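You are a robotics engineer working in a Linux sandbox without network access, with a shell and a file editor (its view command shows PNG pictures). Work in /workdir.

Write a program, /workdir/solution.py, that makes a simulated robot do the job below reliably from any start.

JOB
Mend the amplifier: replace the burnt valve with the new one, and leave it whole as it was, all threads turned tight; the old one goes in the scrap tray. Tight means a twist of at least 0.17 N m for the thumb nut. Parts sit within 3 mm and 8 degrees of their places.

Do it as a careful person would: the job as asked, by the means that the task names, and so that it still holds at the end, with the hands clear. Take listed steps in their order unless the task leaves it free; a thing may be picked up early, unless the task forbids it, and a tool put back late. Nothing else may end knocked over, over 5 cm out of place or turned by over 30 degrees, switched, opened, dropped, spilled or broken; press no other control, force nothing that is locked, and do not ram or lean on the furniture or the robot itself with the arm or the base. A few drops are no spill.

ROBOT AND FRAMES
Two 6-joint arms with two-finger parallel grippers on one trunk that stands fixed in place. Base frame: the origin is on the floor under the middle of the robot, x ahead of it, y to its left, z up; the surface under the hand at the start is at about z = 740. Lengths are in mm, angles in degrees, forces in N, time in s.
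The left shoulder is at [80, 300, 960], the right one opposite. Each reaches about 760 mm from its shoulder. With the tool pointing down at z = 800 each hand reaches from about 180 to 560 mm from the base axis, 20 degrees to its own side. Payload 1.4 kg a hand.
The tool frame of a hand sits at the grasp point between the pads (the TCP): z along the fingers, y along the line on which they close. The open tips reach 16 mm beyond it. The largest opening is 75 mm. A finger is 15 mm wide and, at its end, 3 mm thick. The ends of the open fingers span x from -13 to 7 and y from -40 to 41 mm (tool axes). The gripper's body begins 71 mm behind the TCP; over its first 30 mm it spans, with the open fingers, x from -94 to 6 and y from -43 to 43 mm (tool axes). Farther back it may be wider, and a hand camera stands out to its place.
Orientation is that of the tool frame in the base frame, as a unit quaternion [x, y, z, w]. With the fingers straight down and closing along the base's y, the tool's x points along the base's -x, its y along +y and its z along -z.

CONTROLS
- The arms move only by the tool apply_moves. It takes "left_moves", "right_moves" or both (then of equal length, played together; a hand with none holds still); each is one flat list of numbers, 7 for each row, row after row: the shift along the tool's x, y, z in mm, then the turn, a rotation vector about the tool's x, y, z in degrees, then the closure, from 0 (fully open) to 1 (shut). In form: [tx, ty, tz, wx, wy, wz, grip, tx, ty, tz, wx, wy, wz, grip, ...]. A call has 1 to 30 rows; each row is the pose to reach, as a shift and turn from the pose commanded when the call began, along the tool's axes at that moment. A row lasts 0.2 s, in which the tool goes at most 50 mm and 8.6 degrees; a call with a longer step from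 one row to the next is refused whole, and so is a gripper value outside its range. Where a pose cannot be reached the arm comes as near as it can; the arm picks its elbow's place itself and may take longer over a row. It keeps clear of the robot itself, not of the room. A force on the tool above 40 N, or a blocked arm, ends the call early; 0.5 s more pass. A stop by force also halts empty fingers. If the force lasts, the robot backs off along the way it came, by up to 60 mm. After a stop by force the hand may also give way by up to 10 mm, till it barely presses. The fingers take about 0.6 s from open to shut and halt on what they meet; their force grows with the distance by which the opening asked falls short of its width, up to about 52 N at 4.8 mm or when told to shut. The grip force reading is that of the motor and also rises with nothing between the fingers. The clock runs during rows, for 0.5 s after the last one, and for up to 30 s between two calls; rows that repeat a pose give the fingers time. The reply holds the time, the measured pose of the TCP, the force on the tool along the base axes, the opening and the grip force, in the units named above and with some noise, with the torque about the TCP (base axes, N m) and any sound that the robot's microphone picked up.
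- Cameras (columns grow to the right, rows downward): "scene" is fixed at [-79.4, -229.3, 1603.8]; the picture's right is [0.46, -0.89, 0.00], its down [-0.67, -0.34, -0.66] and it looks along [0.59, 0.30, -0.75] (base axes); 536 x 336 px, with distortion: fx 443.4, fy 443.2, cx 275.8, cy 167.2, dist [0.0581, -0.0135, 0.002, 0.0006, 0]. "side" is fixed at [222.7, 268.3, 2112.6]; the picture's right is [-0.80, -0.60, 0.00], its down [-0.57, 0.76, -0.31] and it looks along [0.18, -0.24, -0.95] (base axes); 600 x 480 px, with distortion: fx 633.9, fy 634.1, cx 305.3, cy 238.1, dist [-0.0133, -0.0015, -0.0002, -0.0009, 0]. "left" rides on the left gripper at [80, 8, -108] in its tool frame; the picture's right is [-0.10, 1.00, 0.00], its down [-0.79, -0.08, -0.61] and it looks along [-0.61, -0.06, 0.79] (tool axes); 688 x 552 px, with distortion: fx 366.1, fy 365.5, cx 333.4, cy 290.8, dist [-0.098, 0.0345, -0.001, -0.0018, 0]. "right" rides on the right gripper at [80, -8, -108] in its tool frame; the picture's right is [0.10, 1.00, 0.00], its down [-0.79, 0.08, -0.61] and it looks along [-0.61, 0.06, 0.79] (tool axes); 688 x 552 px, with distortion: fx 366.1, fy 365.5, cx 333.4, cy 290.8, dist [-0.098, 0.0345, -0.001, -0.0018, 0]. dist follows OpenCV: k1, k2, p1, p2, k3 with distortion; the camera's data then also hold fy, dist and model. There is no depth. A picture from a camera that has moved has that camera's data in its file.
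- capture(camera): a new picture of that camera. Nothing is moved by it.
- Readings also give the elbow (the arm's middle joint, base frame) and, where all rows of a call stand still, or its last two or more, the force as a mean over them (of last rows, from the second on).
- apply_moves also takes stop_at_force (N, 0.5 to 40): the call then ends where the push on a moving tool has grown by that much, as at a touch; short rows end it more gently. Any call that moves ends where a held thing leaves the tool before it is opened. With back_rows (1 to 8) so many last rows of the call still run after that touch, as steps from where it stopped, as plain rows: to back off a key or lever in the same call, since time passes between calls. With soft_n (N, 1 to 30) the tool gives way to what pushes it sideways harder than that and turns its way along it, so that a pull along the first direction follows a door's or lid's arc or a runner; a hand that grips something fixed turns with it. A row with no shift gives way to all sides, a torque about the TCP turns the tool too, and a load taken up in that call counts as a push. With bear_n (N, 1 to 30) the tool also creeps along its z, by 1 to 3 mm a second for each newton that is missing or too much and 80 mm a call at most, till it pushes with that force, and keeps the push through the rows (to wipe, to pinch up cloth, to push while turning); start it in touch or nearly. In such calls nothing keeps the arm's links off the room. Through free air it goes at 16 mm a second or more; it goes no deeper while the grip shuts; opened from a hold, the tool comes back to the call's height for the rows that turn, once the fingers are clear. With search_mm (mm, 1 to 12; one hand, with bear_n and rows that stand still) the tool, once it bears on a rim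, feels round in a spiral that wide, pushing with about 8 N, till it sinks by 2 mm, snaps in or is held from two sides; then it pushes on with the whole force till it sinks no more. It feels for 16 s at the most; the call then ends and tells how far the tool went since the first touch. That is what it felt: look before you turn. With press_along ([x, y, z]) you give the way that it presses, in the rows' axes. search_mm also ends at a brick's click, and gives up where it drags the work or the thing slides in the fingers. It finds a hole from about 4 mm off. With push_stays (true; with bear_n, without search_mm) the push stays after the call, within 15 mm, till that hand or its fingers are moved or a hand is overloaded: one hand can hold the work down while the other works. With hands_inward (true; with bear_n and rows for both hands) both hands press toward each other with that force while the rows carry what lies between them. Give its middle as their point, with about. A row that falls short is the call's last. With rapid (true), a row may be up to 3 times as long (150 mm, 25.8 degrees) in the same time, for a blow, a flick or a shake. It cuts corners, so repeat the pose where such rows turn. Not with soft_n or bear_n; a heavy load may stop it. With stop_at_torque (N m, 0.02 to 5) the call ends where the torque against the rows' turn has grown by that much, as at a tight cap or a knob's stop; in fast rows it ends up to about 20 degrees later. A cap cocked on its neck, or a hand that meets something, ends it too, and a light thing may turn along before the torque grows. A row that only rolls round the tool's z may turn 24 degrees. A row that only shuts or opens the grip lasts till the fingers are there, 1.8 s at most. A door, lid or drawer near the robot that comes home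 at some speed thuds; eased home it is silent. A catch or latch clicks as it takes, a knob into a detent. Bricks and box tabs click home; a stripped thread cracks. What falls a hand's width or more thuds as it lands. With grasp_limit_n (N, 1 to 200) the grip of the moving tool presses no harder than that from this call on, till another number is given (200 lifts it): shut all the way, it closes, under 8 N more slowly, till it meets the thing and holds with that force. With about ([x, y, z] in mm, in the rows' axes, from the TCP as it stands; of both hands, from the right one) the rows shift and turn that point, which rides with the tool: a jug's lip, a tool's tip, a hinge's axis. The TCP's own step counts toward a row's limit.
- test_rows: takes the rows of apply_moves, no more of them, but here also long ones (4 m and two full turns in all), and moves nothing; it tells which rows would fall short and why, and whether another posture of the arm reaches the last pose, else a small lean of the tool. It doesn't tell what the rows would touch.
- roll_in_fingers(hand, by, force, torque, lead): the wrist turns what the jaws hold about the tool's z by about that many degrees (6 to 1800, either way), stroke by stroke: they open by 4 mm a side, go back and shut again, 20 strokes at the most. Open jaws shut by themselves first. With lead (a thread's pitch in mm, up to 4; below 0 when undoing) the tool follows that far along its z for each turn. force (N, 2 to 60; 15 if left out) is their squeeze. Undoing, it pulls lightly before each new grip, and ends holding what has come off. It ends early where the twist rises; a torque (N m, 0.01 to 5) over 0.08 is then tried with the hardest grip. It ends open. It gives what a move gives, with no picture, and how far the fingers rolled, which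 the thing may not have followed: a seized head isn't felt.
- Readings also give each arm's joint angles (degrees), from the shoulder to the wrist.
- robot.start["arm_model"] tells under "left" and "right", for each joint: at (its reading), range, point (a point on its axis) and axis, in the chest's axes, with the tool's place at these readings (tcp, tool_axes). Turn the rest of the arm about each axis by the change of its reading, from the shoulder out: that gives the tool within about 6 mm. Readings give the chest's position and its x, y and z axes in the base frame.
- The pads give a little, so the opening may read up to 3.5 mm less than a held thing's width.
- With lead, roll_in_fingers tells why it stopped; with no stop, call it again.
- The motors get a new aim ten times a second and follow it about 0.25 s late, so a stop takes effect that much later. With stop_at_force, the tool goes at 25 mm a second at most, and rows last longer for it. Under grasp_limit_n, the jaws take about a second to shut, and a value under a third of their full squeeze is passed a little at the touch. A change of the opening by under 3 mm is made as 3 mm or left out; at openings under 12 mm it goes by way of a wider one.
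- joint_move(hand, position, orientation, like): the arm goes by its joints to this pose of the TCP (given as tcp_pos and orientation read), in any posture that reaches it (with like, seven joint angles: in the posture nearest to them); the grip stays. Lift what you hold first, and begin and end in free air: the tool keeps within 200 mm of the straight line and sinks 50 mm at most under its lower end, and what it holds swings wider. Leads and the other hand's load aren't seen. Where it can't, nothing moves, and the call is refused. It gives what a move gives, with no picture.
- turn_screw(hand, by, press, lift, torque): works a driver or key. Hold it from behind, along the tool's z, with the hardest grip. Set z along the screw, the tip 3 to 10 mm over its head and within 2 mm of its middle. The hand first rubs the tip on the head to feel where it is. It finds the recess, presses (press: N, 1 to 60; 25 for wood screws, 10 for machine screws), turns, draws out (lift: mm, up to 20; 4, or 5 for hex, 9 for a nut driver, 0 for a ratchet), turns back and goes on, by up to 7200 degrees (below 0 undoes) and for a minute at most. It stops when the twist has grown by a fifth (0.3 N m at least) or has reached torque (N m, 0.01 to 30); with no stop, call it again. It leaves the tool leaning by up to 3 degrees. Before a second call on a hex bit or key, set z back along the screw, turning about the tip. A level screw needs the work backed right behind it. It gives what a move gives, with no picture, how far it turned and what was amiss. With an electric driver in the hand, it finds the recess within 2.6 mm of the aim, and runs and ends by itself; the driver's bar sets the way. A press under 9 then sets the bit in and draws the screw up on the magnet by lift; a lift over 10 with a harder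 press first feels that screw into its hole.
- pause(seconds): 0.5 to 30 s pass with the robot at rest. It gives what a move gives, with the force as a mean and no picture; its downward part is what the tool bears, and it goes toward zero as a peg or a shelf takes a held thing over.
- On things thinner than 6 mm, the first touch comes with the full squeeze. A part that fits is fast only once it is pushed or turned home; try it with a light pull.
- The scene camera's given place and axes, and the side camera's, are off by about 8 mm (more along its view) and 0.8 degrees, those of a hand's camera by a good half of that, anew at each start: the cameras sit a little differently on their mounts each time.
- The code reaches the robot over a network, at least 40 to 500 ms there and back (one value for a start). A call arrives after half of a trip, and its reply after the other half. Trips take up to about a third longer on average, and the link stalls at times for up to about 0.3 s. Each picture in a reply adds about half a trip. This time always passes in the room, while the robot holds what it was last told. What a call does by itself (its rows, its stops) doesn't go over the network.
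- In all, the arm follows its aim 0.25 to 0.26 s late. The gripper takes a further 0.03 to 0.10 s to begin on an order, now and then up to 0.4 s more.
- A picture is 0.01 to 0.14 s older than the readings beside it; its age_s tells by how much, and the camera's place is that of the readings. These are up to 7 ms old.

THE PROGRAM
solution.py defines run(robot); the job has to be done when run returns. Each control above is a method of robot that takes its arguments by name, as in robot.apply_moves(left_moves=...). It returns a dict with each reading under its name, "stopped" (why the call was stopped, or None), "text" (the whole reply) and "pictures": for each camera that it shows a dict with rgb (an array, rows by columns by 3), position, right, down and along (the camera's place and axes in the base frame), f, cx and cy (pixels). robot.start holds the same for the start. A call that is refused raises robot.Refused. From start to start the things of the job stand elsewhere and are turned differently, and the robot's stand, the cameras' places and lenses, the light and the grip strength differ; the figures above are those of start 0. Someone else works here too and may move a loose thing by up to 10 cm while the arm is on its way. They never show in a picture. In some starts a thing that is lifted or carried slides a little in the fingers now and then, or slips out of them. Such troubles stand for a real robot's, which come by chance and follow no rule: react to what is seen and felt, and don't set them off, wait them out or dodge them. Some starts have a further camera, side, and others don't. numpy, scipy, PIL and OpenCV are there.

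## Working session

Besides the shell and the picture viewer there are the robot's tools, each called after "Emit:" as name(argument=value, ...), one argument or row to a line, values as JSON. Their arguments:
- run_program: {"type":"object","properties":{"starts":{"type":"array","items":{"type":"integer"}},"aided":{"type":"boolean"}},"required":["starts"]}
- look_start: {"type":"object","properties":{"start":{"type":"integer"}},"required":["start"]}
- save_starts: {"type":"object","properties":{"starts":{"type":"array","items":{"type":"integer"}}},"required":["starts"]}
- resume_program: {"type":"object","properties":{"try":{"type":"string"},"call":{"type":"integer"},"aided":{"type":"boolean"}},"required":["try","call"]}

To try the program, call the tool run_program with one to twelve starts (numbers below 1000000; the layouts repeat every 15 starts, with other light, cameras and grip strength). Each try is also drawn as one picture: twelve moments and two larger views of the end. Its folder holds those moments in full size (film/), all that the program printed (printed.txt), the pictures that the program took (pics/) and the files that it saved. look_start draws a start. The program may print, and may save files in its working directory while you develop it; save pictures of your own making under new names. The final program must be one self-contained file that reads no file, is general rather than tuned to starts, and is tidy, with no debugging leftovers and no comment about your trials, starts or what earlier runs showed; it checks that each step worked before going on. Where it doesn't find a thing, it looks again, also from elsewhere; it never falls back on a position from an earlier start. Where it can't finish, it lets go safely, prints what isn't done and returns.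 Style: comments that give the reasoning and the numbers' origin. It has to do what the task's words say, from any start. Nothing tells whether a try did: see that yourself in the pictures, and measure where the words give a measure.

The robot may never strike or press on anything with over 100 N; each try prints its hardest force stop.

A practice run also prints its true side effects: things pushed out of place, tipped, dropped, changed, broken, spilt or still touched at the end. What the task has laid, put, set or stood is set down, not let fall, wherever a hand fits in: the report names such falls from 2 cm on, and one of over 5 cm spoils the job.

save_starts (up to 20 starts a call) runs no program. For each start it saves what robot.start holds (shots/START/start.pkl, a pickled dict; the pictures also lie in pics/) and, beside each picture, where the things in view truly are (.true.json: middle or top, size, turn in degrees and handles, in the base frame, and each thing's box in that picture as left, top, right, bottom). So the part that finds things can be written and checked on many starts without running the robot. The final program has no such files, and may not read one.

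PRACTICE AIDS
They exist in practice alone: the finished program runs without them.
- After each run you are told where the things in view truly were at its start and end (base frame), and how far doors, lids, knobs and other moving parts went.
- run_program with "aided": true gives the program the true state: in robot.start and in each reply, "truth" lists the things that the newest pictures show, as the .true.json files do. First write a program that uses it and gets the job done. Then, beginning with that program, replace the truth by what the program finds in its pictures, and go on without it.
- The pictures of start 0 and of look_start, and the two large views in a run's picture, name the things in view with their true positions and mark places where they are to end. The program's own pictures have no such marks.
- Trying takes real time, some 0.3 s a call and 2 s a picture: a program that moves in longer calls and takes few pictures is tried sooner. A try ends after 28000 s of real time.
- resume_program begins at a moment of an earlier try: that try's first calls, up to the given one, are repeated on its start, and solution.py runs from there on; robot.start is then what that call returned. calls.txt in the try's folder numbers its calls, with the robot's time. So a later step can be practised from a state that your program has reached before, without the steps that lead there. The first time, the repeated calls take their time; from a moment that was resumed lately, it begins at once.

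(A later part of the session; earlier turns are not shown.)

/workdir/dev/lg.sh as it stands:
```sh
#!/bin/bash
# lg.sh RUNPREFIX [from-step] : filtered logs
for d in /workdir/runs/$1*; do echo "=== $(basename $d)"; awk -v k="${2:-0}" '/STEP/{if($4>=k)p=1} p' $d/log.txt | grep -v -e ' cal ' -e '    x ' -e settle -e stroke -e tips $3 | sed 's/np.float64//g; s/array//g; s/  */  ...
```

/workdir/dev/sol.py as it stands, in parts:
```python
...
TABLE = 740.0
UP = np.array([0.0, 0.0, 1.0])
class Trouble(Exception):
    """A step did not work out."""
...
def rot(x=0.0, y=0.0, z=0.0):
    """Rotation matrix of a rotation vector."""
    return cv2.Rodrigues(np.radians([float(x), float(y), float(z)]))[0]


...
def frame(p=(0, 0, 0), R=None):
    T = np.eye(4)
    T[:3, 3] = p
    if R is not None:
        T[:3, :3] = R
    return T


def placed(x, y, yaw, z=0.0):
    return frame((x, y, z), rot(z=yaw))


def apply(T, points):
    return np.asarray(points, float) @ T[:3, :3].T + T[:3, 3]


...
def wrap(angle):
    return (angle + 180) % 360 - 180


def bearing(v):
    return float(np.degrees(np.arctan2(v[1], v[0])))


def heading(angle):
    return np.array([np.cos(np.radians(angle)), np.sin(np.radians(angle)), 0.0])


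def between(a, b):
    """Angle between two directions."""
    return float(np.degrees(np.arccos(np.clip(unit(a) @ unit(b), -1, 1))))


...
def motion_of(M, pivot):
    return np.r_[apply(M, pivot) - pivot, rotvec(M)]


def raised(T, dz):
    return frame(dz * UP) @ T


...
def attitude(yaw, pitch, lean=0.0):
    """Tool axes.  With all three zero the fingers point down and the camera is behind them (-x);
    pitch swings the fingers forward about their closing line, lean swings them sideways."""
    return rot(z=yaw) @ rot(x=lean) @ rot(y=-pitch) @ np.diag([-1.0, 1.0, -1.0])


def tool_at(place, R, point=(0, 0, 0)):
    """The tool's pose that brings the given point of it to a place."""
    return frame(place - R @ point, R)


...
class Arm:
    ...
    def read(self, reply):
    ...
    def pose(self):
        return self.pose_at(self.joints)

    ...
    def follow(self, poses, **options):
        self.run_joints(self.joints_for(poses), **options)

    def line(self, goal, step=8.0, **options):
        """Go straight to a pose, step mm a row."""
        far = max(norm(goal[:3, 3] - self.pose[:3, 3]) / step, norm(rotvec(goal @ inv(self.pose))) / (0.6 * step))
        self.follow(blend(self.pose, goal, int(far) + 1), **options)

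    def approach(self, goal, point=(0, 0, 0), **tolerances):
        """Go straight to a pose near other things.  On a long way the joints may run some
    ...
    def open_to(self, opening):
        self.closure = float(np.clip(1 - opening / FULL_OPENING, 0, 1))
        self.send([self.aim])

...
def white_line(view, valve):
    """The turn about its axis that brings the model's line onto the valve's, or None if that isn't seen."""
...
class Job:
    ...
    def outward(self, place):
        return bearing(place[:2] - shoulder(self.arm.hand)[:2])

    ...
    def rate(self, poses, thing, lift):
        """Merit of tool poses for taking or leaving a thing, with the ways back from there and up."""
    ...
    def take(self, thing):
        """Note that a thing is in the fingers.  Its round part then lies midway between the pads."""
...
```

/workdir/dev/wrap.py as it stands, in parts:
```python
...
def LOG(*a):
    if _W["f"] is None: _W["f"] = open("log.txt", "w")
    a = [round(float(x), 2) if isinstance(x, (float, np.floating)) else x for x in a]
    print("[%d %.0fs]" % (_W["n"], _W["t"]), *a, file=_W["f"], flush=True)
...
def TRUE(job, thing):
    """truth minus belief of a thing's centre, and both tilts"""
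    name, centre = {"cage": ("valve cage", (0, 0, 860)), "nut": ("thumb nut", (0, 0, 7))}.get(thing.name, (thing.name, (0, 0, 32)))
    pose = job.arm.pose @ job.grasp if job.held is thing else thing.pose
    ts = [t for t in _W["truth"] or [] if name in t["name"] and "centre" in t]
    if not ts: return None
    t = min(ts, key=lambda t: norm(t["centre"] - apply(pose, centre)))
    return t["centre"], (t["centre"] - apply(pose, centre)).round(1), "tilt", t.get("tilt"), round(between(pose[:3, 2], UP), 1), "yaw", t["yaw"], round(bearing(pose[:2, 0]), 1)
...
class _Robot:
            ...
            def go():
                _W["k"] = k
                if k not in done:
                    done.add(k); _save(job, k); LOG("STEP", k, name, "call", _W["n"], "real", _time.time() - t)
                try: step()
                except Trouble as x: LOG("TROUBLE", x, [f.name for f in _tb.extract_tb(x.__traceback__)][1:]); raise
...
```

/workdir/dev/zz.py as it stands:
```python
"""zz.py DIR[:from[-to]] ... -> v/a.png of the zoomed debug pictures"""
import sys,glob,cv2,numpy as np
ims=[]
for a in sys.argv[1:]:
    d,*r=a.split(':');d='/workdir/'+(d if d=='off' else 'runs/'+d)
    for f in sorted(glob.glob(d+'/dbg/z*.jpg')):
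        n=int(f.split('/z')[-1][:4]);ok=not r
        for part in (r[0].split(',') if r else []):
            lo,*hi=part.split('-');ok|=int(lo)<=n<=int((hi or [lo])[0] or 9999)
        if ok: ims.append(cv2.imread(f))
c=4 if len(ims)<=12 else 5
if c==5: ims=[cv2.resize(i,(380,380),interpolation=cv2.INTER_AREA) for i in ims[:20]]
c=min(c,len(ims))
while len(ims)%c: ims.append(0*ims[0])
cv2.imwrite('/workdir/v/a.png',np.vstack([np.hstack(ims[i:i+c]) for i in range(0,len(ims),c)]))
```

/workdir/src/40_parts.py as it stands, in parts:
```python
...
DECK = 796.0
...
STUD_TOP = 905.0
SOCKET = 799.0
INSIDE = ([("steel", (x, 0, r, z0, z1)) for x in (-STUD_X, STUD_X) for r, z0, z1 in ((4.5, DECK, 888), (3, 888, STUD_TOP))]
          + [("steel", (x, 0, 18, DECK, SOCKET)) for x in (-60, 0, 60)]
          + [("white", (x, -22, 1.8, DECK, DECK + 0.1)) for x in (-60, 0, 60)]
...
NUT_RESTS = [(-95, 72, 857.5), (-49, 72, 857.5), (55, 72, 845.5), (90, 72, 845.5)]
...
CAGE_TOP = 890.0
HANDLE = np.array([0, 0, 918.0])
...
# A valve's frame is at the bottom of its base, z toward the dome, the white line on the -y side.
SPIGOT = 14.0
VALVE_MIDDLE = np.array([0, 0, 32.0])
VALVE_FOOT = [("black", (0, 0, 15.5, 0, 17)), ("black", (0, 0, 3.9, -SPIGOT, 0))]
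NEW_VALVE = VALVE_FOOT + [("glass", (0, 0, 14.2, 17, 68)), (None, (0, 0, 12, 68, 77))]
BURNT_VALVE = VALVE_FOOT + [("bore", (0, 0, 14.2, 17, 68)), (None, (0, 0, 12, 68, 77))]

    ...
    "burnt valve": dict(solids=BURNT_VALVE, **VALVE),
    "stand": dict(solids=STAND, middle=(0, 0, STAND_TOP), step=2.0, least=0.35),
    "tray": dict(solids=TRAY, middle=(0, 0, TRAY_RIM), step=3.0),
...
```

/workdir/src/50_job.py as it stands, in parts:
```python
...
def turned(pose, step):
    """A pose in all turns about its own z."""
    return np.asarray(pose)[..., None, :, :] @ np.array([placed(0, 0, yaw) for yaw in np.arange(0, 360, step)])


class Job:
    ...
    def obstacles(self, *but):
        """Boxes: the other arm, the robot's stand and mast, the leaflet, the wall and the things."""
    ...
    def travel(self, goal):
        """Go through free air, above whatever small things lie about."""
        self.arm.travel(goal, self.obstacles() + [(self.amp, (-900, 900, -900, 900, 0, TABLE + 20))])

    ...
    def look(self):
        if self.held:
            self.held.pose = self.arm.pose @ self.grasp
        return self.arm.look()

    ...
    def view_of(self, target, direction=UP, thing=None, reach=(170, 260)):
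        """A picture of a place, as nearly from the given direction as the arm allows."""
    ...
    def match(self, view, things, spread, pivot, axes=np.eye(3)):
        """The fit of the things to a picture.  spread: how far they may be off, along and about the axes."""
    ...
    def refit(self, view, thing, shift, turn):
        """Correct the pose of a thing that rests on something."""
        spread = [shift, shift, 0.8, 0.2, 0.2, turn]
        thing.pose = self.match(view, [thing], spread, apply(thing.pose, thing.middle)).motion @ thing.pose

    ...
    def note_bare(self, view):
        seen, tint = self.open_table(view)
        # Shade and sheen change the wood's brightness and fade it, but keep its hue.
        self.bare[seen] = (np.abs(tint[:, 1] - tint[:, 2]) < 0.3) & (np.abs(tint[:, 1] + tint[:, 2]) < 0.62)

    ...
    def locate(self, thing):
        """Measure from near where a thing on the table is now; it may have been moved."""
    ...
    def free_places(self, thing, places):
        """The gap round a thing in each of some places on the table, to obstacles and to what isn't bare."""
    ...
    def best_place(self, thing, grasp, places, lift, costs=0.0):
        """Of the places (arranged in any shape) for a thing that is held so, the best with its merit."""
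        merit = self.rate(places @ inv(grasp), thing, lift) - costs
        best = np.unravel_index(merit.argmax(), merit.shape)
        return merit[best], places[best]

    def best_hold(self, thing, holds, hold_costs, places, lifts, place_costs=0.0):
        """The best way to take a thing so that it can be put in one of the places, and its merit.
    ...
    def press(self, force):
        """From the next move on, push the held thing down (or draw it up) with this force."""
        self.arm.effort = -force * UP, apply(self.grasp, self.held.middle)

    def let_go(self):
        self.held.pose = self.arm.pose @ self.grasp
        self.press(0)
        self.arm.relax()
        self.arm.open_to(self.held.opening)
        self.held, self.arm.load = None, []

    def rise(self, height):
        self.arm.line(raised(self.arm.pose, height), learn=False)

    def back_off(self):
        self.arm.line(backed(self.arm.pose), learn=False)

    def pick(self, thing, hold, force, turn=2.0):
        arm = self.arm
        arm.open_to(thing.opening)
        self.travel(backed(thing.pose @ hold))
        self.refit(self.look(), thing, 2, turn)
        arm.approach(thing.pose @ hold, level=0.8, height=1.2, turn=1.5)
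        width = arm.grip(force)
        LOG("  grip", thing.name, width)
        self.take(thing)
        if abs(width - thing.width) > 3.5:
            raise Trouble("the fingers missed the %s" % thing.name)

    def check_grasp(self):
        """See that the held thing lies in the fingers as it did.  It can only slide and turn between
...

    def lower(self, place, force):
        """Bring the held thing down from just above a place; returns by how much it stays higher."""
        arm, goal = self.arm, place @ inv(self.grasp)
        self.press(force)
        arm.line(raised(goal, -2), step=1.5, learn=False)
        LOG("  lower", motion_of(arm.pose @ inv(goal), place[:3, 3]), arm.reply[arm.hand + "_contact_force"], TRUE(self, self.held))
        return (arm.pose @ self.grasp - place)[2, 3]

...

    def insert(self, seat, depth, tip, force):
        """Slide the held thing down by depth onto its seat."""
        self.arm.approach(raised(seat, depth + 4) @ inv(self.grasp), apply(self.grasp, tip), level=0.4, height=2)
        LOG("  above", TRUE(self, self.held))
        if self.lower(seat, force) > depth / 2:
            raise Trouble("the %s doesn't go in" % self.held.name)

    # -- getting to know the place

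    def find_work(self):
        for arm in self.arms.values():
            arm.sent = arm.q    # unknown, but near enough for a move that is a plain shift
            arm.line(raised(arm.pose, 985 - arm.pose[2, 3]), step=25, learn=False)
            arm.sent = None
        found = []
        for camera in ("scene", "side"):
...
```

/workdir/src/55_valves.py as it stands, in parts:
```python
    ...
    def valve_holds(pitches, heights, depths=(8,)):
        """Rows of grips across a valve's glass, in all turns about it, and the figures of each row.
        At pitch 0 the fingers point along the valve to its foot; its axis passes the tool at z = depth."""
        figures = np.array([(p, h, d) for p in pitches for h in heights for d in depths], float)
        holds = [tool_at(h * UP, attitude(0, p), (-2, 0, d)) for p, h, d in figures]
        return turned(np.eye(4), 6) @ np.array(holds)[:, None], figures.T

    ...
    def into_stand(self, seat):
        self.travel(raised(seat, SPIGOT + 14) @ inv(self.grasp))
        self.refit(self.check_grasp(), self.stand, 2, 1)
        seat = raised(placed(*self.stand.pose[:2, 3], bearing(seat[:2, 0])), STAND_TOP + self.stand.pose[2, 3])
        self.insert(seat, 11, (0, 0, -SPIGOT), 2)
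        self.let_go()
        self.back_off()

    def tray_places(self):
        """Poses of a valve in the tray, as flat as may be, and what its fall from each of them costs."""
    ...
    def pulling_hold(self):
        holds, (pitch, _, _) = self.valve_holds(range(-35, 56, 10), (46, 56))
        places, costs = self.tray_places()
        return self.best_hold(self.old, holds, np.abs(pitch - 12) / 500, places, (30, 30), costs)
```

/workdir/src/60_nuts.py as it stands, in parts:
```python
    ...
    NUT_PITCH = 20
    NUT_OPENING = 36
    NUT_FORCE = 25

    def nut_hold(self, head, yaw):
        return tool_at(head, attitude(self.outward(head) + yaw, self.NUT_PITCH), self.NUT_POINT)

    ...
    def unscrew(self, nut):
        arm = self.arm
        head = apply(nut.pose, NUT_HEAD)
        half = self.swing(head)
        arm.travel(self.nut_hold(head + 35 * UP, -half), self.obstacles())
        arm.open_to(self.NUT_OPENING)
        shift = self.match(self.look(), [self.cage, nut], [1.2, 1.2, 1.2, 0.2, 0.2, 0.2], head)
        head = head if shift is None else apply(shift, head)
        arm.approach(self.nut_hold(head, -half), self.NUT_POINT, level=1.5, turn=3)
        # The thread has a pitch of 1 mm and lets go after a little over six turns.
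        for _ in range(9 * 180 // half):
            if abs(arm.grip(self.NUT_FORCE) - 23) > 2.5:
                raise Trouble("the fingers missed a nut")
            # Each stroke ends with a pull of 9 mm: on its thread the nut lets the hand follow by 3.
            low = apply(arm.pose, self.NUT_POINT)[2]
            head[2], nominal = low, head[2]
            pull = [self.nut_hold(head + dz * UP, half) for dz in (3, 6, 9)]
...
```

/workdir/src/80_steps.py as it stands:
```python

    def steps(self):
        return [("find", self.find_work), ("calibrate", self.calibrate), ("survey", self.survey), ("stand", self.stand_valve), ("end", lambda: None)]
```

```bash
cd /workdir && python - <<'E'
p='src/50_job.py';s=open(p).read()
a=s.index('    def insert(self');b=s.index('    # -- getting to know')
s=s[:a]+'''    def insert(self, seat, entry, tip):
        """Feel the held thing into or onto its seat, which its tip first meets from entry mm above.
        The fits take it from about 1.2 mm off, and pictures and joints are each good to about that.
        So it is tried with a light touch, each time where the seat is then most likely to be."""
        arm, point = self.arm, apply(self.grasp, tip)
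        cells = np.mgrid[-5:5.1:0.25, -5:5.1:0.25].reshape(2, -1).T
        chance, drift = np.exp(-(cells ** 2).sum(1) / (2 * 1.6 ** 2)), np.zeros(2)

        def offset():
            return apply(arm.pose, point) - apply(seat, tip)

        for attempt in range(24):
            aim = cells[chance.argmax()] - drift
            arm.approach(frame((*aim, entry + 3)) @ seat @ inv(self.grasp), point, level=0.6, height=1.6, tries=4)
            # A plain drop leaves the joints at rest that could carry the tip sideways.
            start = offset()
            self.rise(entry - 2.5 - start[2], step=1.5)
            landed = offset()
            self.press(2.5)
            self.rise(-4, step=2)
            LOG("  peck", aim, start, landed, offset(), TRUE(self, self.held))
            if offset()[2] < entry - 3.5:
                return
            for place in (landed, offset()):
                chance *= 1 - 0.7 * np.exp(-((cells - place[:2]) ** 2).sum(1) / (2 * 0.9 ** 2))
            drift += 0.4 * ((landed - start)[:2] - drift)
            self.press(-self.held.weight)
            self.rise(4, step=2)
        raise Trouble("the %s doesn't go in" % self.held.name)

    def push(self, force):
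        """Press the held thing down on what it has entered, leaving it free to follow sideways."""
        self.press(force)
        self.rise(-3, step=1)

    def height_over(self, place):
        return (self.arm.pose @ self.grasp - place)[2, 3]

'''+s[b:]
s=s.replace('''    def rise(self, height):
        self.arm.line(raised(self.arm.pose, height), learn=False)''','''    def rise(self, height, step=8.0):
        self.arm.line(raised(self.arm.pose, height), step, learn=False)''')
a=s.index('    def lower(self');b=s.index('    def insert(self')
s=s[:a]+'''    def lower(self, place, force=2.0):
        """Bring the held thing straight down till it rests on its place."""
        for force in (force, 2 * force):
            self.press(force)
            self.rise(-2 - max(self.height_over(place), 0), step=2)
            LOG("  lower", motion_of(self.arm.pose @ self.grasp @ inv(place), place[:3, 3]), self.arm.reply[self.arm.hand + "_contact_force"], TRUE(self, self.held))
            if self.height_over(place) < 1.5:
                return
        if self.height_over(place) > 5:
            raise Trouble("the %s doesn't come down" % self.held.name)

    def set_down(self, place):
        """Put the held thing on something flat."""
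        self.travel(raised(place, 30) @ inv(self.grasp))
        self.check_grasp()
        self.arm.approach(raised(place, 5) @ inv(self.grasp), level=1.2, height=2.5, turn=1.5, tries=3)
        self.lower(place)
        self.let_go()
        self.back_off()

'''+s[b:]
s=s.replace("arm.approach(thing.pose @ hold, level=0.8, height=1.2, turn=1.5)","arm.approach(thing.pose @ hold, level=1.0, height=1.5, turn=1.5, tries=5)")
open(p,'w').write(s)

p='src/55_valves.py';s=open(p).read()
s=s.replace('''        self.insert(seat, 11, (0, 0, -SPIGOT), 2)
        self.let_go()
        self.back_off()
''','''        self.insert(seat, PINS, (0, 0, -PINS))
        self.lower(seat)
        self.let_go()
        self.new.pose = seat
        self.back_off()
''')
s+='''
    def pull_valve(self):
        valve, arm = self.old, self.arm
        merit, hold = self.pulling_hold()
        if merit < -0.9:
            raise Trouble("no grip on the burnt valve")
        self.pick(valve, hold, 35, turn=0.1)
        seat = valve.pose
        for force in range(4, 33, 3):
            self.press(-force)
            self.rise(4, step=2)
            LOG("  pull", force, motion_of(arm.pose @ self.grasp @ inv(seat), seat[:3, 3]), arm.reply[arm.hand + "_contact_force"], arm.opening, TRUE(self, valve))
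            if self.height_over(seat) > 7:
                break
        else:
            raise Trouble("the burnt valve doesn't come out")
        self.press(-valve.weight)
        arm.line(raised(seat, 35) @ inv(self.grasp), step=4, learn=False)
        self.check_grasp()

    def scrap_valve(self):
        if not self.held:
            self.locate(self.tray)
            self.pull_valve()
        places, costs = self.tray_places()
        place = self.best_place(self.old, self.grasp, places, 30, costs)[1]
        LOG("  tray place", between(place[:3, 2], UP), apply(inv(self.tray.pose), apply(place, VALVE_MIDDLE)))
        self.set_down(place)
        LOG("  scrapped", TRUE(self, self.old))
'''
open(p,'w').write(s)

p='src/40_parts.py';s=open(p).read()
s=s.replace("SPIGOT = 14.0\n","SPIGOT, PINS = 14.0, 11.0\n")
open(p,'w').write(s)

p='src/60_nuts.py';s=open(p).read()
s=s.replace('''        arm.travel(self.nut_hold(head + 35 * UP, -half), self.obstacles())
        arm.open_to(self.NUT_OPENING)
        shift = self.match(self.look(), [self.cage, nut], [1.2, 1.2, 1.2, 0.2, 0.2, 0.2], head)
        head = head if shift is None else apply(shift, head)
''','''        arm.open_to(nut.opening)
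        self.travel(self.nut_hold(head + 35 * UP, -half))
        head = apply(self.match(self.look(), [self.cage, nut], [1.2, 1.2, 1.2, 0.2, 0.2, 0.2], head).motion, head)
''').replace("    NUT_OPENING = 36\n","").replace("self.NUT_OPENING","nut.opening")
s+='''
    def remove_nut(self, nut):
        if not self.held:
            self.unscrew(nut)
            self.check_grasp()
        rests = [frame(p) for p in apply(self.amp, NUT_RESTS)
                 if all(norm(p - other.pose[:3, 3]) > 40 for other in self.nuts if other is not nut)]
        self.set_down(self.best_place(nut, self.grasp, turned(rests, 10), 30)[1])
        self.refit(self.look(), nut, 2, 0)
        LOG("  parked", TRUE(self, nut))

    # -- the cage
    # Its lower edge has to rise 109 mm to clear the studs.

    CAGE_LIFT = 125

    def cage_holds(self):
        tilts = np.array([(end, pitch, lean) for end in (0, 180) for pitch in range(-10, 51, 10) for lean in range(-30, 31, 10)])
        holds = [tool_at(HANDLE, attitude(*tilt), (-2, 0, 6)) for tilt in tilts]
        return np.array(holds)[:, None], norm(tilts[:, 1:] * (1, 1.5), axis=1) / 150

    def cage_places(self):
        """Free places in front of the amplifier; the narrower, the more they cost."""
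        places = np.array([self.amp @ placed(x, y, yaw, TABLE - DECK) for x in range(-150, 200, 25)
                           for y in range(-270, -100, 20) for yaw in range(-60, 61, 15)])
        gaps = self.free_places(self.cage, places)
        LOG("  cage places", np.sort(gaps)[::-1][[0, 20, 100]])
        good = np.argsort(-gaps)[:150]
        good = good[gaps[good] > 20]
        return places[good], np.maximum(60 - gaps[good], 0) / 60

    def carry_cage(self, place):
        """Straight up from where it is, and level across to above a place."""
        arm, top = self.arm, self.amp[2, 3] + self.CAGE_LIFT
        start = arm.pose @ self.grasp
        arm.line(raised(start, top - start[2, 3]) @ inv(self.grasp), step=7, learn=False)
        arm.line(raised(place, top - place[2, 3]) @ inv(self.grasp), step=15, learn=False)

    def remove_cage(self):
        cage = self.cage
        self.note_bare(self.view_of(apply(self.amp, (0, -190, TABLE)), reach=(260, 360)))
        places, costs = self.cage_places()
        if not len(places):
            raise Trouble("no room for the cage")
        lifts = self.CAGE_LIFT, self.CAGE_LIFT + DECK - TABLE
        merit, hold = self.best_hold(cage, *self.cage_holds(), places, lifts, costs)
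        if merit < -0.9:
            raise Trouble("no grip on the cage")
        place = self.best_place(cage, inv(hold), places, lifts[1], costs)[1]
        LOG("  cage place", apply(inv(self.amp), place[:3, 3]), wrap(bearing(place[:2, 0]) - bearing(self.amp[:2, 0])))
        self.pick(cage, hold, 50, turn=0.6)
        self.carry_cage(place)
        self.arm.line(raised(place, 30) @ inv(self.grasp), step=15, learn=False)
        self.set_down(place)
        self.refit(self.look(), cage, 2, 1)
        LOG("  parked", TRUE(self, cage))
'''
open(p,'w').write(s)
open('src/80_steps.py','w').write('''
    def steps(self):
        return [("find", self.find_work), ("calibrate", self.calibrate), ("survey", self.survey), ("stand", self.stand_valve),
                ("nut 0", lambda: self.remove_nut(self.nuts[0])), ("nut 1", lambda: self.remove_nut(self.nuts[1])),
                ("cage", self.remove_cage), ("scrap", self.scrap_valve), ("end", lambda: None)]
''')
E
python build.py 020_start0,021_start3 c65,c51
```

```text
resume 020_start0 call 65
resume 021_start3 call 51
```

Emit:
resume_program(
  try="020_start0",
  call=65,
  aided=true,
)

```text
start 0: the program ran to its end; ended at 132 s after 2 calls; force stops 0; side effects: amp v2 is still touched; picture: runs/022_start0/film.png
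truly, at the start (base frame, mm): valve cage middle [425.0, -170.0, 860.0], turned -135.0 degrees; preamp valve middle [467.0, -128.0, 821.0], turned -135.0 degrees; new valve middle [414.0, -79.0, 755.0], turned 144.0 degrees; rectifier valve middle [383.0, -213.0, 826.0], turned -135.0 degrees; thumb nut middle [496.0, -99.0, 897.0], turned -135.0 degrees; thumb nut middle [354.0, -242.0, 897.0], turned -135.0 degrees; burnt valve middle [425.0, -170.0, 831.0], turned -135.0 degrees; amp scrap top [660.0, -9.0, 744.0], turned 168.0 degrees; amplifier chassis middle [448.0, -193.0, 822.0], turned -135.0 degrees; amplifier tone knob middle [352.0, -180.0, 775.0], turned to -135.0 degrees (shut -135.0, open 135.0); red bar magnet middle [319.0, -401.0, 752.0], turned -135.0 degrees; blue bar magnet middle [349.0, -431.0, 752.0], turned -135.0 degrees; brass base plate middle [270.0, -352.0, 760.0], turned -135.0 degrees; amplifier volume knob middle [386.0, -146.0, 775.0], turned to -135.0 degrees (shut -135.0, open 135.0); bass pickup cover middle [395.0, -482.0, 750.0], turned -135.0 degrees; cream bobbin middle [163.0, -441.0, 746.0], turned -135.0 degrees
truly, at the end (base frame, mm): valve cage middle [425.0, -170.0, 860.0], turned -135.0 degrees; preamp valve middle [467.0, -128.0, 821.0], turned -135.0 degrees; new valve middle [538.0, -24.0, 816.0], turned 130.0 degrees; rectifier valve middle [383.0, -213.0, 826.0], turned -135.0 degrees; thumb nut middle [496.0, -99.0, 897.0], turned -135.0 degrees; thumb nut middle [354.0, -242.0, 897.0], turned -135.0 degrees; burnt valve middle [425.0, -170.0, 831.0], turned -135.0 degrees; amp scrap top [660.0, -9.0, 744.0], turned 168.0 degrees; scrap tray middle [660.0, -9.0, 753.0], turned 168.0 degrees; amplifier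 chassis middle [448.0, -193.0, 822.0], turned -135.0 degrees; amplifier tone knob middle [352.0, -180.0, 775.0], turned to -135.0 degrees (shut -135.0, open 135.0); leaflet middle [709.0, -285.0, 873.0], turned -124.0 degrees; brass base plate middle [270.0, -352.0, 760.0], turned -135.0 degrees; red bar magnet middle [319.0, -401.0, 752.0], turned -135.0 degrees
truly, parts that move: amplifier tone knob turns from -135 (shut) to 135 (open) degrees: -135 at the start, -135 to -135 on the way, -135 at the end; amplifier volume knob turns from -135 (shut) to 135 (open) degrees: -135 at the start, -135 to -135 on the way, -135 at the end
the stand is not where it should be
```

Emit:
resume_program(
  try="021_start3",
  call=51,
  aided=true,
)

```text
start 3: the program ran to its end; ended at 744 s after 250 calls; force stops 0; side effects: none; picture: runs/023_start3/film.png
truly, at the start (base frame, mm): valve cage middle [471.0, 130.0, 860.0], turned -90.0 degrees; preamp valve middle [471.0, 190.0, 821.0], turned -90.0 degrees; new valve middle [363.0, 336.0, 755.0], turned -65.0 degrees; rectifier valve middle [471.0, 70.0, 826.0], turned -90.0 degrees; thumb nut middle [471.0, 231.0, 897.0], turned -90.0 degrees; thumb nut middle [471.0, 29.0, 897.0], turned -90.0 degrees; burnt valve middle [471.0, 130.0, 831.0], turned -90.0 degrees; amp scrap top [587.0, 348.0, 744.0], turned -104.0 degrees; black bobbin middle [477.0, -364.0, 746.0], turned -90.0 degrees; cream bobbin middle [477.0, -246.0, 746.0], turned -90.0 degrees; amplifier volume knob middle [426.0, 120.0, 775.0], turned to -135.0 degrees (shut -135.0, open 135.0); amplifier chassis middle [503.0, 130.0, 822.0], turned -90.0 degrees; scrap tray middle [587.0, 348.0, 753.0], turned -104.0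 degrees; brass base plate middle [490.0, -108.0, 760.0], turned -90.0 degrees; amplifier tone knob middle [426.0, 72.0, 775.0], turned to -135.0 degrees (shut -135.0, open 135.0); red bar magnet middle [559.0, -108.0, 752.0], turned -90.0 degrees
truly, at the end (base frame, mm): valve cage middle [238.0, 210.0, 804.0], turned -90.0 degrees; preamp valve middle [471.0, 190.0, 821.0], turned -90.0 degrees; new valve middle [449.0, 310.0, 792.0], turned 148.0 degrees; rectifier valve middle [471.0, 70.0, 826.0], turned -90.0 degrees; thumb nut middle [543.0, 179.0, 865.0], turned -80.0 degrees; thumb nut middle [544.0, 225.0, 865.0], turned -151.0 degrees; burnt valve middle [601.0, 341.0, 759.0], turned -96.0 degrees; amp scrap top [587.0, 348.0, 744.0], turned -104.0 degrees; scrap tray middle [587.0, 348.0, 753.0], turned -104.0 degrees; amplifier chassis middle [503.0, 130.0, 822.0], turned -90.0 degrees; cream bobbin middle [477.0, -246.0, 746.0], turned -90.0 degrees; black bobbin middle [477.0, -364.0, 746.0], turned -90.0 degrees; leaflet middle [829.0, 280.0, 873.0], turned -101.0 degrees; amplifier volume knob middle [426.0, 120.0, 775.0], turned to -135.0 degrees (shut -135.0, open 135.0); amplifier tone knob middle [426.0, 72.0, 775.0], turned to -135.0 degrees (shut -135.0, open 135.0); brass base plate middle [490.0, -108.0, 760.0], turned -90.0 degrees
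truly, parts that move: amplifier volume knob turns from -135 (shut) to 135 (open) degrees: -135 at the start, -135 to -135 on the way, -135 at the end; amplifier tone knob turns from -135 (shut) to 135 (open) degrees: -135 at the start, -135 to -135 on the way, -135 at the end
```

```bash
cd /workdir && W=210 dev/lg.sh 022 3;  W=210 dev/lg.sh 023 3
```

```text
=== 022_start0
[65 0s] STEP 3 stand call 65 real 0.04
[67 132s] match new valve (0.39, 64, ([-0.73, 0.12, 0.62, 0.21, 0.23, -0.04]), 1.1)
[67 132s] truth ([538.0, -24.0, 816.0], ([ 8.8, 2. , -2.5]), 'tilt', 1, 0.2, 'yaw', 130.0, -27.6)
[67 132s] match stand (0.27, 24, ([-0.73, -2.74, 1.63, -0.04, -0.04, -0.41]), 6.2)
[67 132s] TROUBLE the stand is not where it should be ['stand_valve', 'into_stand', 'refit', 'match']
[67 132s] real time 1.36
=== 023_start3
[51 0s] STEP 3 stand call 51 real 0.05
[53 110s] match new valve (0.43, 78, ([-0.31, 0.47, 0.35, 0.35, -0.16, 0.02]), 0.8)
[53 110s] truth ([451.0, 310.0, 822.0], ([6.3, 6.4, 0.3]), 'tilt', 1, 0.5, 'yaw', 148.0, -44.9)
[53 110s] match stand (0.65, 124, ([ 1.42, 0.69, -0.54, 0.07, -0.09, -0.14]), 2.4)
[57 117s] peck [0. 0.] [-0.07 -0.56 13.33] [ 1.04 -0.16 10.11] [ 0.88 -2.03 9.41] ([451.0, 311.0, 803.0], ([6.9, 8.6, 2.1]), 'tilt', 1, 0.8, 'yaw', 148.0, -45.2)
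[62 126s] peck [-1.19 0.09] [-1.48 0.53 13.75] [-0.76 0.72 10.18] [ 0.38 -0.22 9.34] ([451.0, 312.0, 803.0], ([7.4, 7.8, 2.2]), 'tilt', 1, 0.8, 'yaw', 148.0, -45.1)
[69 137s] peck [-1.81 -1.17] [-1.51 -0.82 12.53] [-0.4 -0.74 10.14] [ 0.34 -1.39 9.32] ([451.0, 312.0, 803.0], ([7.4, 8.9, 2.2]), 'tilt', 1, 0.8, 'yaw', 148.0, -44.7)
[73 145s] peck [-0.03 1.36] [ 0.22 1.59 13.19] [ 0.26 1.49 10.15] [-0.04 -0. 9.27] ([451.0, 313.0, 803.0], ([7.4, 8.4, 2.3]), 'tilt', 0, 0.4, 'yaw', 148.0, -45.3)
[78 153s] peck [-2.48 -0.54] [-2.61 -0. 13.77] [-0.57 0.76 10.1 ] [ 0.77 -0.27 9.21] ([451.0, 311.0, 803.0], ([7.4, 6.8, 2.3]), 'tilt', 1, 1.3, 'yaw', 148.0, -45.2)
[82 160s] peck [-3.11 -1.08] [-3.08 -0.96 14. ] [-2.25 -0.6 9.69] [-2.46 -0.42 3.25] ([448.0, 310.0, 796.0], ([7. , 6.2, 1.3]), 'tilt', 1, 0.4, 'yaw', 148.0, -44.8)
[83 162s] lower [-1.79 -0.55 -1.08 0.08 -0.69 -0.09] [-2.8, 1.8, 7.4] ([449.0, 310.0, 792.0], ([7.4, 6.3, 1.6]), 'tilt', 1, 0.7, 'yaw', 148.0, -44.9)
[86 166s] STEP 4 nut 0 call 86 real 21.52
[90 177s] match cage (0.41, 127, ([-0.02, -0.73, 1.21, -0.06, 0. , -0.06]), 2.6)
[163 397s] match nut (0.36, 29, ([ 0.45, -0.01, -0.52, 0.31, -0.66, -0.02]), 0.5)
[163 397s] truth ([470.0, 30.0, 931.0], ([10.8, 7.9, -2.9]), 'tilt', 0, 0.1, 'yaw', -41.0, 0.0)
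[166 404s] match nut (0.43, 34, ([-0.2 , 0.11, 0.45, 1.59, 0.26, -0.02]), 0.5)
[166 404s] truth ([542.0, 225.0, 890.0], ([ 7.2, 7.6, -1.7]), 'tilt', 1, 0.4, 'yaw', -151.0, -109.9)
[169 410s] lower [-0.11 0.56 -0.18 0.02 0.03 0.06] [-1.4, 0.1, 7.1] ([544.0, 225.0, 865.0], ([8.1, 8.1, 0.7]), 'tilt', 0, 0.0, 'yaw', -151.0, -109.9)
[173 414s] match nut (0.46, 52, ([ 0.38, -0.83, -0.14, 0.03, 0.01, 0. ]), 1.0)
[173 414s] parked ([544.0, 225.0, 865.0], ([7.7, 8.9, 0.8]), 'tilt', 0, 0.1, 'yaw', -151.0, -109.9)
[173 414s] STEP 5 nut 1 call 173 real 122.73
[176 418s] match cage (0.58, 258, ([-0.85, 0.37, -0.45, -0.03, 0.07, -0.06]), 1.3)
[245 634s] match nut (0.58, 48, ([-0.1 , -0.89, 0.99, 0.28, -0.15, -0. ]), 0.7)
[245 634s] truth ([470.0, 231.0, 933.0], ([7.9, 6.8, 0.5]), 'tilt', 1, 0.1, 'yaw', 80.0, 0.0)
[248 642s] match nut (0.31, 23, ([-0.22, 0.02, 0.61, 0.16, 0.02, -0.01]), 1.0)
[248 642s] truth ([545.0, 178.0, 895.0], ([ 9.4, 7. , -1.3]), 'tilt', 0, 0.4, 'yaw', -80.0, -159.8)
[252 649s] lower [-0.4 0.39 -0.34 0.08 0.23 -0.11] [6.2, -0.9, 7.8] ([543.0, 179.0, 865.0], ([8. , 8.3, 0.8]), 'tilt', 1, 0.2, 'yaw', -80.0, -160.1)
[256 653s] match nut (0.4, 53, ([-0.55, -1.78, 0.02, 0.03, 0. , 0. ]), 2.3)
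[256 653s] parked ([543.0, 179.0, 865.0], ([ 8.5, 10.1, 0.8]), 'tilt', 0, 0.3, 'yaw', -80.0, -160.1)
[256 653s] STEP 6 cage call 256 real 225.64
[259 659s] cage places [46. 29.18 12.36]
[259 659s] hold cage 0.46 (([ -3.01, -1.9 , 923.23]), ([ 0.17, 0.34, -0.93]))
[259 659s] cage place [ -75. -230. -56.] 0.0
[263 665s] match cage (0.52, 178, ([-0.43, -1.52, 0.47, -0.08, -0.01, -0.03]), 2.9)
[266 671s] grip cage 9.4
[271 686s] match cage (0.44, 109, ([ 0.16, 0.94, -0.15, -0.35, -0.12, 0.05]), 1.9)
[271 686s] truth ([241.0, 206.0, 835.0], ([ 8.2, 5.9, -1.2]), 'tilt', 1, 0.5, 'yaw', -90.0, -90.8)
[274 692s] lower [-17.75 14.7 0.15 0.74 0.9 0.26] [-3.9, 2.5, 13.1] ([239.0, 210.0, 804.0], ([9.4, 5.6, 0. ]), 'tilt', 0, 1.2, 'yaw', -90.0, -90.6)
[278 697s] match cage (0.5, 182, ([ 0.52, 1. , 1.2 , -0.29, -0.02, 0.17]), 1.5)
[278 697s] parked ([238.0, 210.0, 804.0], ([ 7.9, 4.7, -1.2]), 'tilt', 0, 1.0, 'yaw', -90.0, -90.4)
[278 697s] STEP 7 scrap call 278 real 240.03
[280 701s] tray 580.79 337.39 [ 84.5 129.21] 75.16 10764.73
[280 701s] hold burnt valve 0.39 (([ 0.96, -0.87, 54.14]), ([ 0.06, -0.06, -1. ]))
[284 711s] match burnt valve (0.27, 53, ([-1.1 , -0.24, -0.05, -0.03, 0.01, 0. ]), 1.3)
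[289 721s] grip burnt valve 27.9
[290 722s] TEXT apply_moves ['heard: pop']
[290 722s] pull 4 [ 0.87 -0.22 10.17 -0.11 -0.36 0. ] [2.9, 0.1, -1.7] 27.9 ([471.0, 130.0, 841.0], ([ 8.8, 8. , -0.1]), 'tilt', 0, 0.4, 'yaw', -90.0, -90.8)
[292 725s] match burnt valve (0.44, 50, ([-0.09, -0.3 , 1. , 0.14, -0.35, -0.01]), 0.6)
[292 725s] truth ([468.0, 131.0, 860.0], ([9.4, 7.9, 0.2]), 'tilt', 1, 0.7, 'yaw', -90.0, -90.8)
[292 725s] tray place 55.0 [ -0. -9.79 776.05]
[295 733s] match burnt valve (0.39, 37, ([-2.59, 0.74, 1.54, 0.38, 1.19, 0.09]), 0.7)
[295 733s] truth ([595.0, 345.0, 807.0], ([ 4.5, 10.1, 0.8]), 'tilt', 54, 54.6, 'yaw', -143.0, -143.5)
[298 740s] lower [-0.77 -0.05 -1.91 -0. -0.08 0.01] [-1.4, 0.0, 4.6] ([595.0, 344.0, 776.0], ([5.5, 9.2, 1.9]), 'tilt', 55, 55.1, 'yaw', -142.0, -143.1)
[301 744s] scrapped ([601.0, 341.0, 759.0], ([ 11.5, 6.2, -15.1]), 'tilt', 93, 55.1, 'yaw', -96.0, -143.1)
[301 744s] STEP 8 end call 301 real 257.4
[301 744s] real time 257.4
```

```bash
cd /workdir && python dev/zz.py 022_start0 023_start3:53,163,166,173,284,292,295 && ls runs/022_start0/dbg && python - <<'E'
import cv2,numpy as np,glob
a=cv2.imread('/workdir/v/a.png');b=[cv2.imread(f) for f in [sorted(glob.glob('/workdir/runs/022_start0/dbg/0*'))[-1],sorted(glob.glob('/workdir/runs/023_start3/dbg/0292*'))[-1]]]
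b=np.hstack(b);b=np.pad(b,((0,0),(0,a.shape[1]-b.shape[1]),(0,0)));cv2.imwrite('/workdir/v/a.png',cv2.resize(np.vstack([a,b]),None,fx=.85,fy=.85,interpolation=cv2.INTER_AREA))
E
```

```text
0067_001_match.jpg
0067_002_match.jpg
z0067_001.jpg
z0067_002.jpg
```

View /workdir/v/a.png

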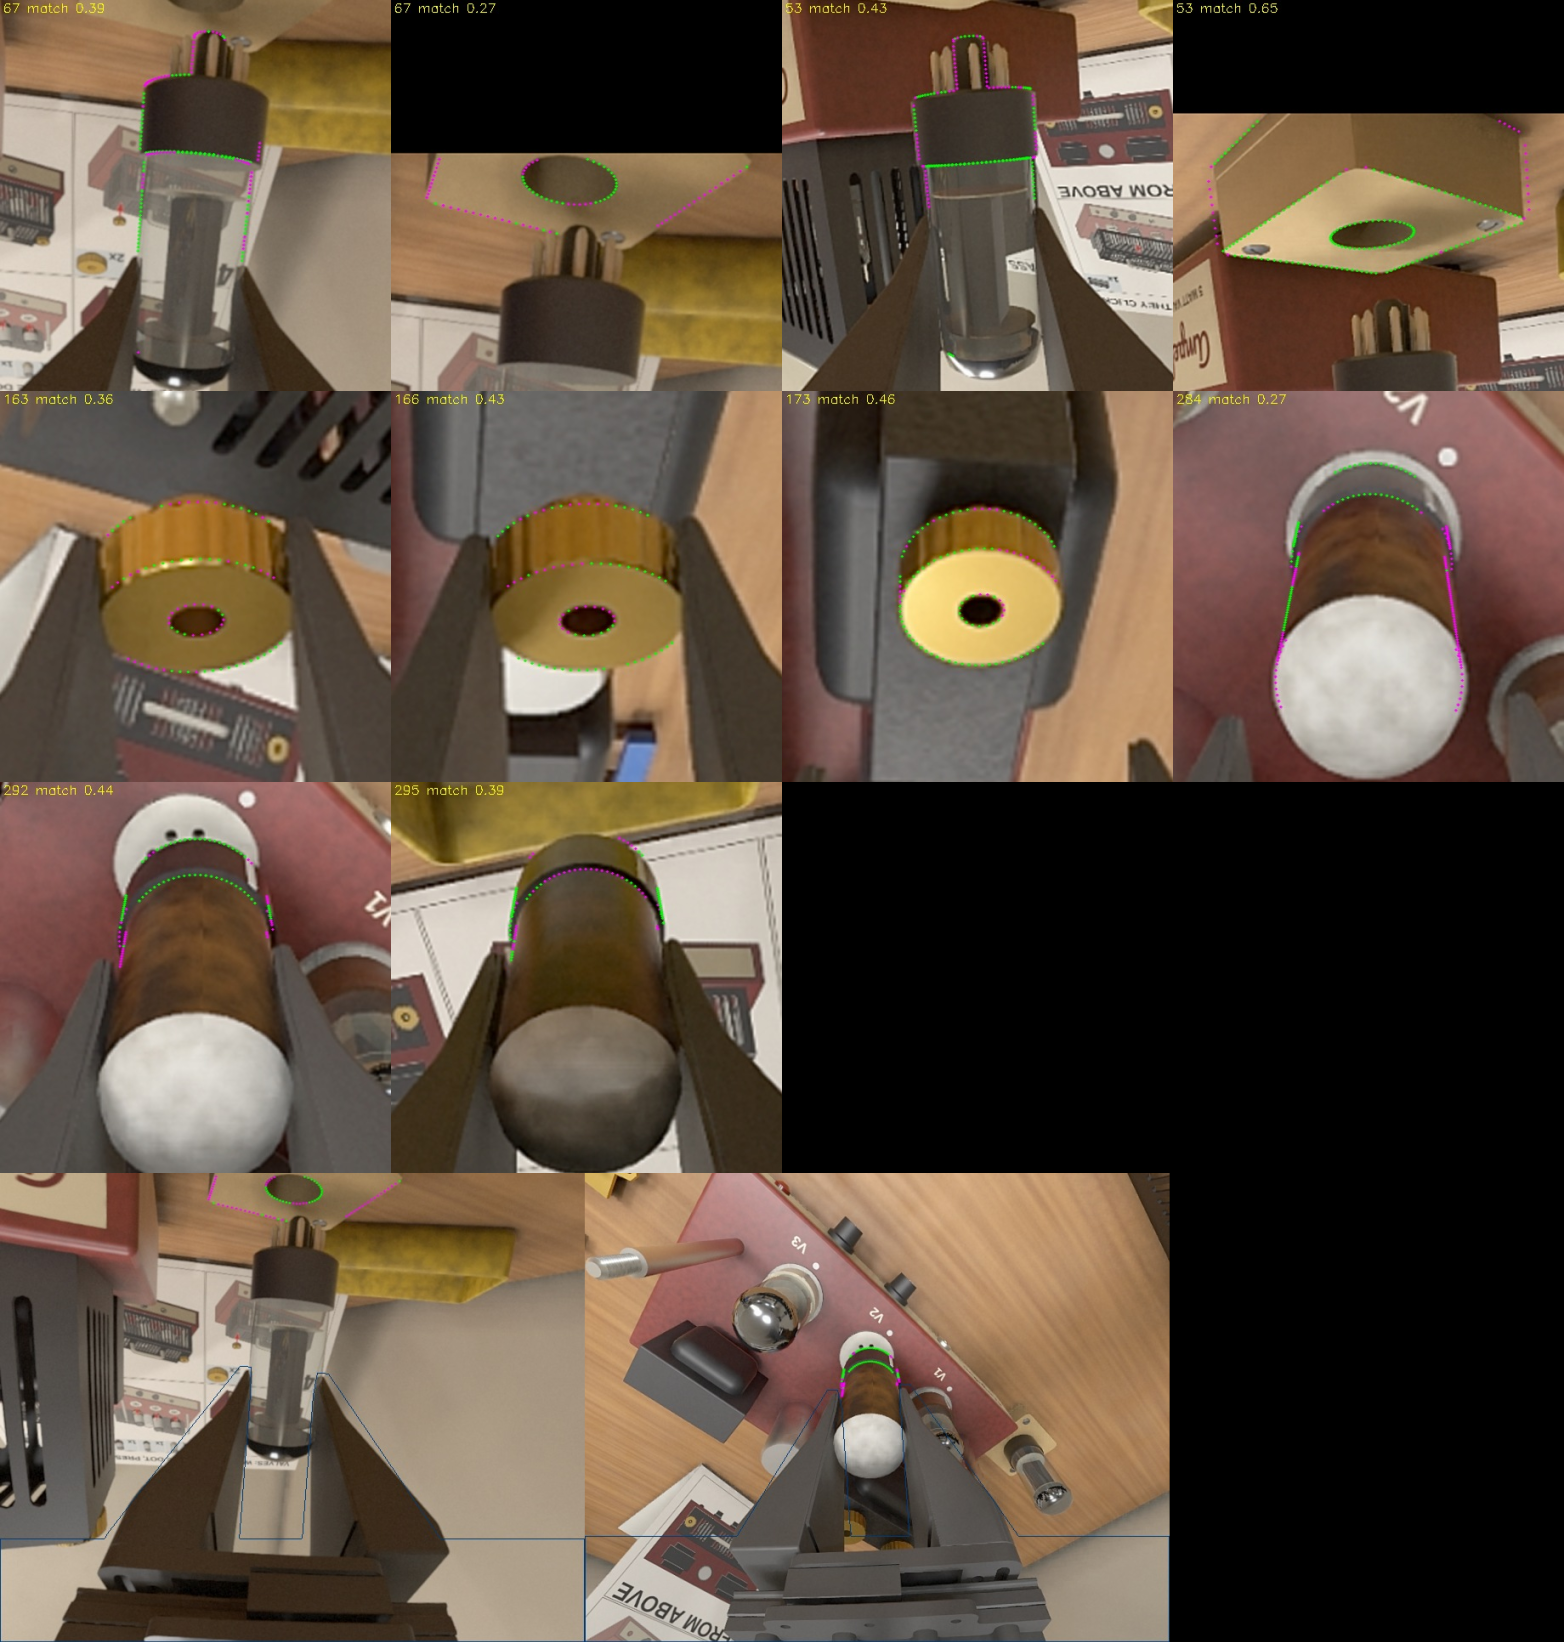

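```bash
cd /workdir
python - <<'E'
p='src/40_parts.py';s=open(p).read()
s=s.replace('''BURNT_VALVE = VALVE_FOOT + [("bore", (0, 0, 14.2, 17, 68)), (None, (0, 0, 12, 68, 77))]''','''BURNT_VALVE = VALVE_FOOT + [("bore", (0, 0, 14.2, 17, 64)), ("white", (0, 0, 14.2, 64, 68)), (None, (0, 0, 13, 68, 76))]''')
s=s.replace('''[("steel", (x, 0, 18, DECK, SOCKET))''','''[("white", (x, 0, 18, DECK, SOCKET))''')
s=s.replace("step=2.0, least=0.35)","step=2.0, least=0.25)")
open(p,'w').write(s)

p='src/55_valves.py';s=open(p).read()
s=s.replace('''        self.travel(raised(seat, SPIGOT + 14) @ inv(self.grasp))
        self.refit(''','''        self.travel(raised(seat, SPIGOT + 20) @ inv(self.grasp))
        self.arm.line(raised(seat, SPIGOT + 7) @ inv(self.grasp), step=3)
        self.refit(''')
s+='''
    def note_line(self, view):
        """Turn the new valve's model so that its line is where the picture shows it."""
        angle = white_line(view, self.new)
        if angle is not None:
            self.new.pose = self.new.pose @ placed(0, 0, angle)
            LOG("  line noted", TRUE(self, self.new))
        return angle is not None

    def find_line(self):
        """Look at the standing valve from the near side and from both flanks."""
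        valve, out = self.new, self.outward(self.new.pose[:, 3])
        for side in (180, 95, -95):
            view = self.view_of(apply(valve.pose, (0, 0, 15)), heading(out + side) + 0.6 * UP, valve, (140, 200))
            valve.pose = self.match(view, [valve, self.stand], [2, 2, 1, 0.2, 0.2, 0.5], valve.pose[:3, 3]).motion @ valve.pose
            if self.note_line(view):
                return True
        valve.pose = frame(valve.pose[:3, 3], rot(z=out + 90))    # so it is on the far side
        return False

    def turn_valve(self):
        """Turn the standing valve's line toward the robot, as far as the arm can in one go."""
        valve, arm = self.new, self.arm
        holds, (pitch, _, _) = self.valve_holds(range(0, 61, 10), (54,))
        holds, costs = holds.reshape(-1, 1, 4, 4), np.repeat(pitch / 300, holds.shape[1])
        seat, wanted = valve.pose, wrap(self.outward(valve.pose[:, 3]) - 90 - bearing(valve.pose[:2, 0]))
        for angle in np.sign(wanted) * np.arange(min(abs(wanted), 120), 0, -20):
            way = np.array([seat @ placed(0, 0, a) for a in np.linspace(0, angle, 12)])
            merit = self.rate(way[[0, 4, 8, 11], None, None] @ holds, valve, 5).min(0)[:, 0] - costs
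            if merit.max() > 0.1:
                LOG("  turn", wanted, angle, merit.max())
                self.pick(valve, holds[merit.argmax(), 0], 20, turn=0)
                seat = valve.pose
                arm.follow([seat @ placed(0, 0, a, 1) @ inv(self.grasp) for a in np.linspace(0, angle, 24)], learn=False)
                self.lower(seat)
                self.let_go()
                valve.pose = seat @ placed(0, 0, angle)
                return self.back_off()
        raise Trouble("the new valve can't be turned")

    def pick_standing_valve(self):
        holds, (pitch, _, _) = self.valve_holds(range(-10, 51, 10), (48, 56))
        # It is best if the camera sees the line, and if the fingers point along the valve.
        line = np.abs(wrap(np.arange(0, 360, 6) - 90))
        costs = (np.abs(pitch - 15)[:, None] / 200 + np.clip(line - 40, 0, 30) / 100).ravel()
        for _ in range(4):
            if self.find_line():
                merit, hold = self.best_hold(self.new, holds.reshape(-1, 1, 4, 4), costs, raised(self.amp, SOCKET)[None], (25, 30))
                if merit > 0.1:
                    self.pick(self.new, hold, 40, turn=0)
                    return self.rise(25, step=4)
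            self.turn_valve()
        raise Trouble("no grip on the new valve that brings its line to the dot")

    def near_chassis(self, view, pivot):
        """The amplifier's pose as it appears from the arm's present posture."""
        return self.match(view, [self.chassis], [1.5, 1.5, 1.2, 0.2, 0.2, 0.3], apply(self.amp, pivot)).motion @ self.amp

    def fit_valve(self):
        valve, arm = self.new, self.arm
        if not self.held:
            self.pick_standing_valve()
            self.check_grasp()
        seat = raised(self.amp, SOCKET)
        self.travel(raised(seat, SPIGOT + 20) @ inv(self.grasp))
        arm.line(raised(seat, SPIGOT + 9) @ inv(self.grasp), step=3)
        view = self.check_grasp()
        if self.note_line(view):
            self.take(valve)
        seat = self.near_chassis(view, SOCKET * UP) @ frame(SOCKET * UP)
        self.insert(seat, PINS, (0, 0, -PINS))
        for force in range(5, 33, 4):
            self.push(force)
            LOG("  push", force, motion_of(arm.pose @ self.grasp @ inv(seat), seat[:3, 3]), arm.reply[arm.hand + "_contact_force"], arm.opening, TRUE(self, valve))
            if "click" in arm.reply["text"]:
                break
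        else:
            raise Trouble("the new valve doesn't click")
        self.let_go()
        valve.pose = seat
        self.back_off()
        self.look()
'''
open(p,'w').write(s)

p='src/60_nuts.py';s=open(p).read()
s+='''
    def replace_cage(self):
        cage, arm = self.cage, self.arm
        lifts = self.CAGE_LIFT + DECK - TABLE, self.CAGE_LIFT
        if not self.held:
            merit, hold = self.best_hold(cage, *self.cage_holds(), self.amp[None], lifts)
            if merit < -0.9:
                raise Trouble("no grip on the cage")
            self.pick(cage, hold, 50, turn=1)
            self.carry_cage(self.amp)
        seat = self.near_chassis(self.check_grasp(), (0, 0, 850))
        entry = STUD_TOP - CAGE_TOP + 2
        arm.line(raised(seat, entry + 12) @ inv(self.grasp), step=6, learn=False)
        view = self.check_grasp()
        seat = self.near_chassis(view, (0, 0, 850))
        self.insert(seat, entry, CAGE_TOP * UP)
        self.lower(seat, 4)
        self.let_go()
        cage.pose = self.amp
        self.back_off()
        LOG("  cage on", TRUE(self, cage))
        self.look()
'''
open(p,'w').write(s)
p='src/80_steps.py';s=open(p).read()
s=s.replace('("end"','("fit", self.fit_valve), ("cage on", self.replace_cage), ("end"')
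open(p,'w').write(s)
E
python build.py 020_start0,023_start3 c65,8
```

```text
resume 020_start0 call 65
resume 023_start3 call 301
```

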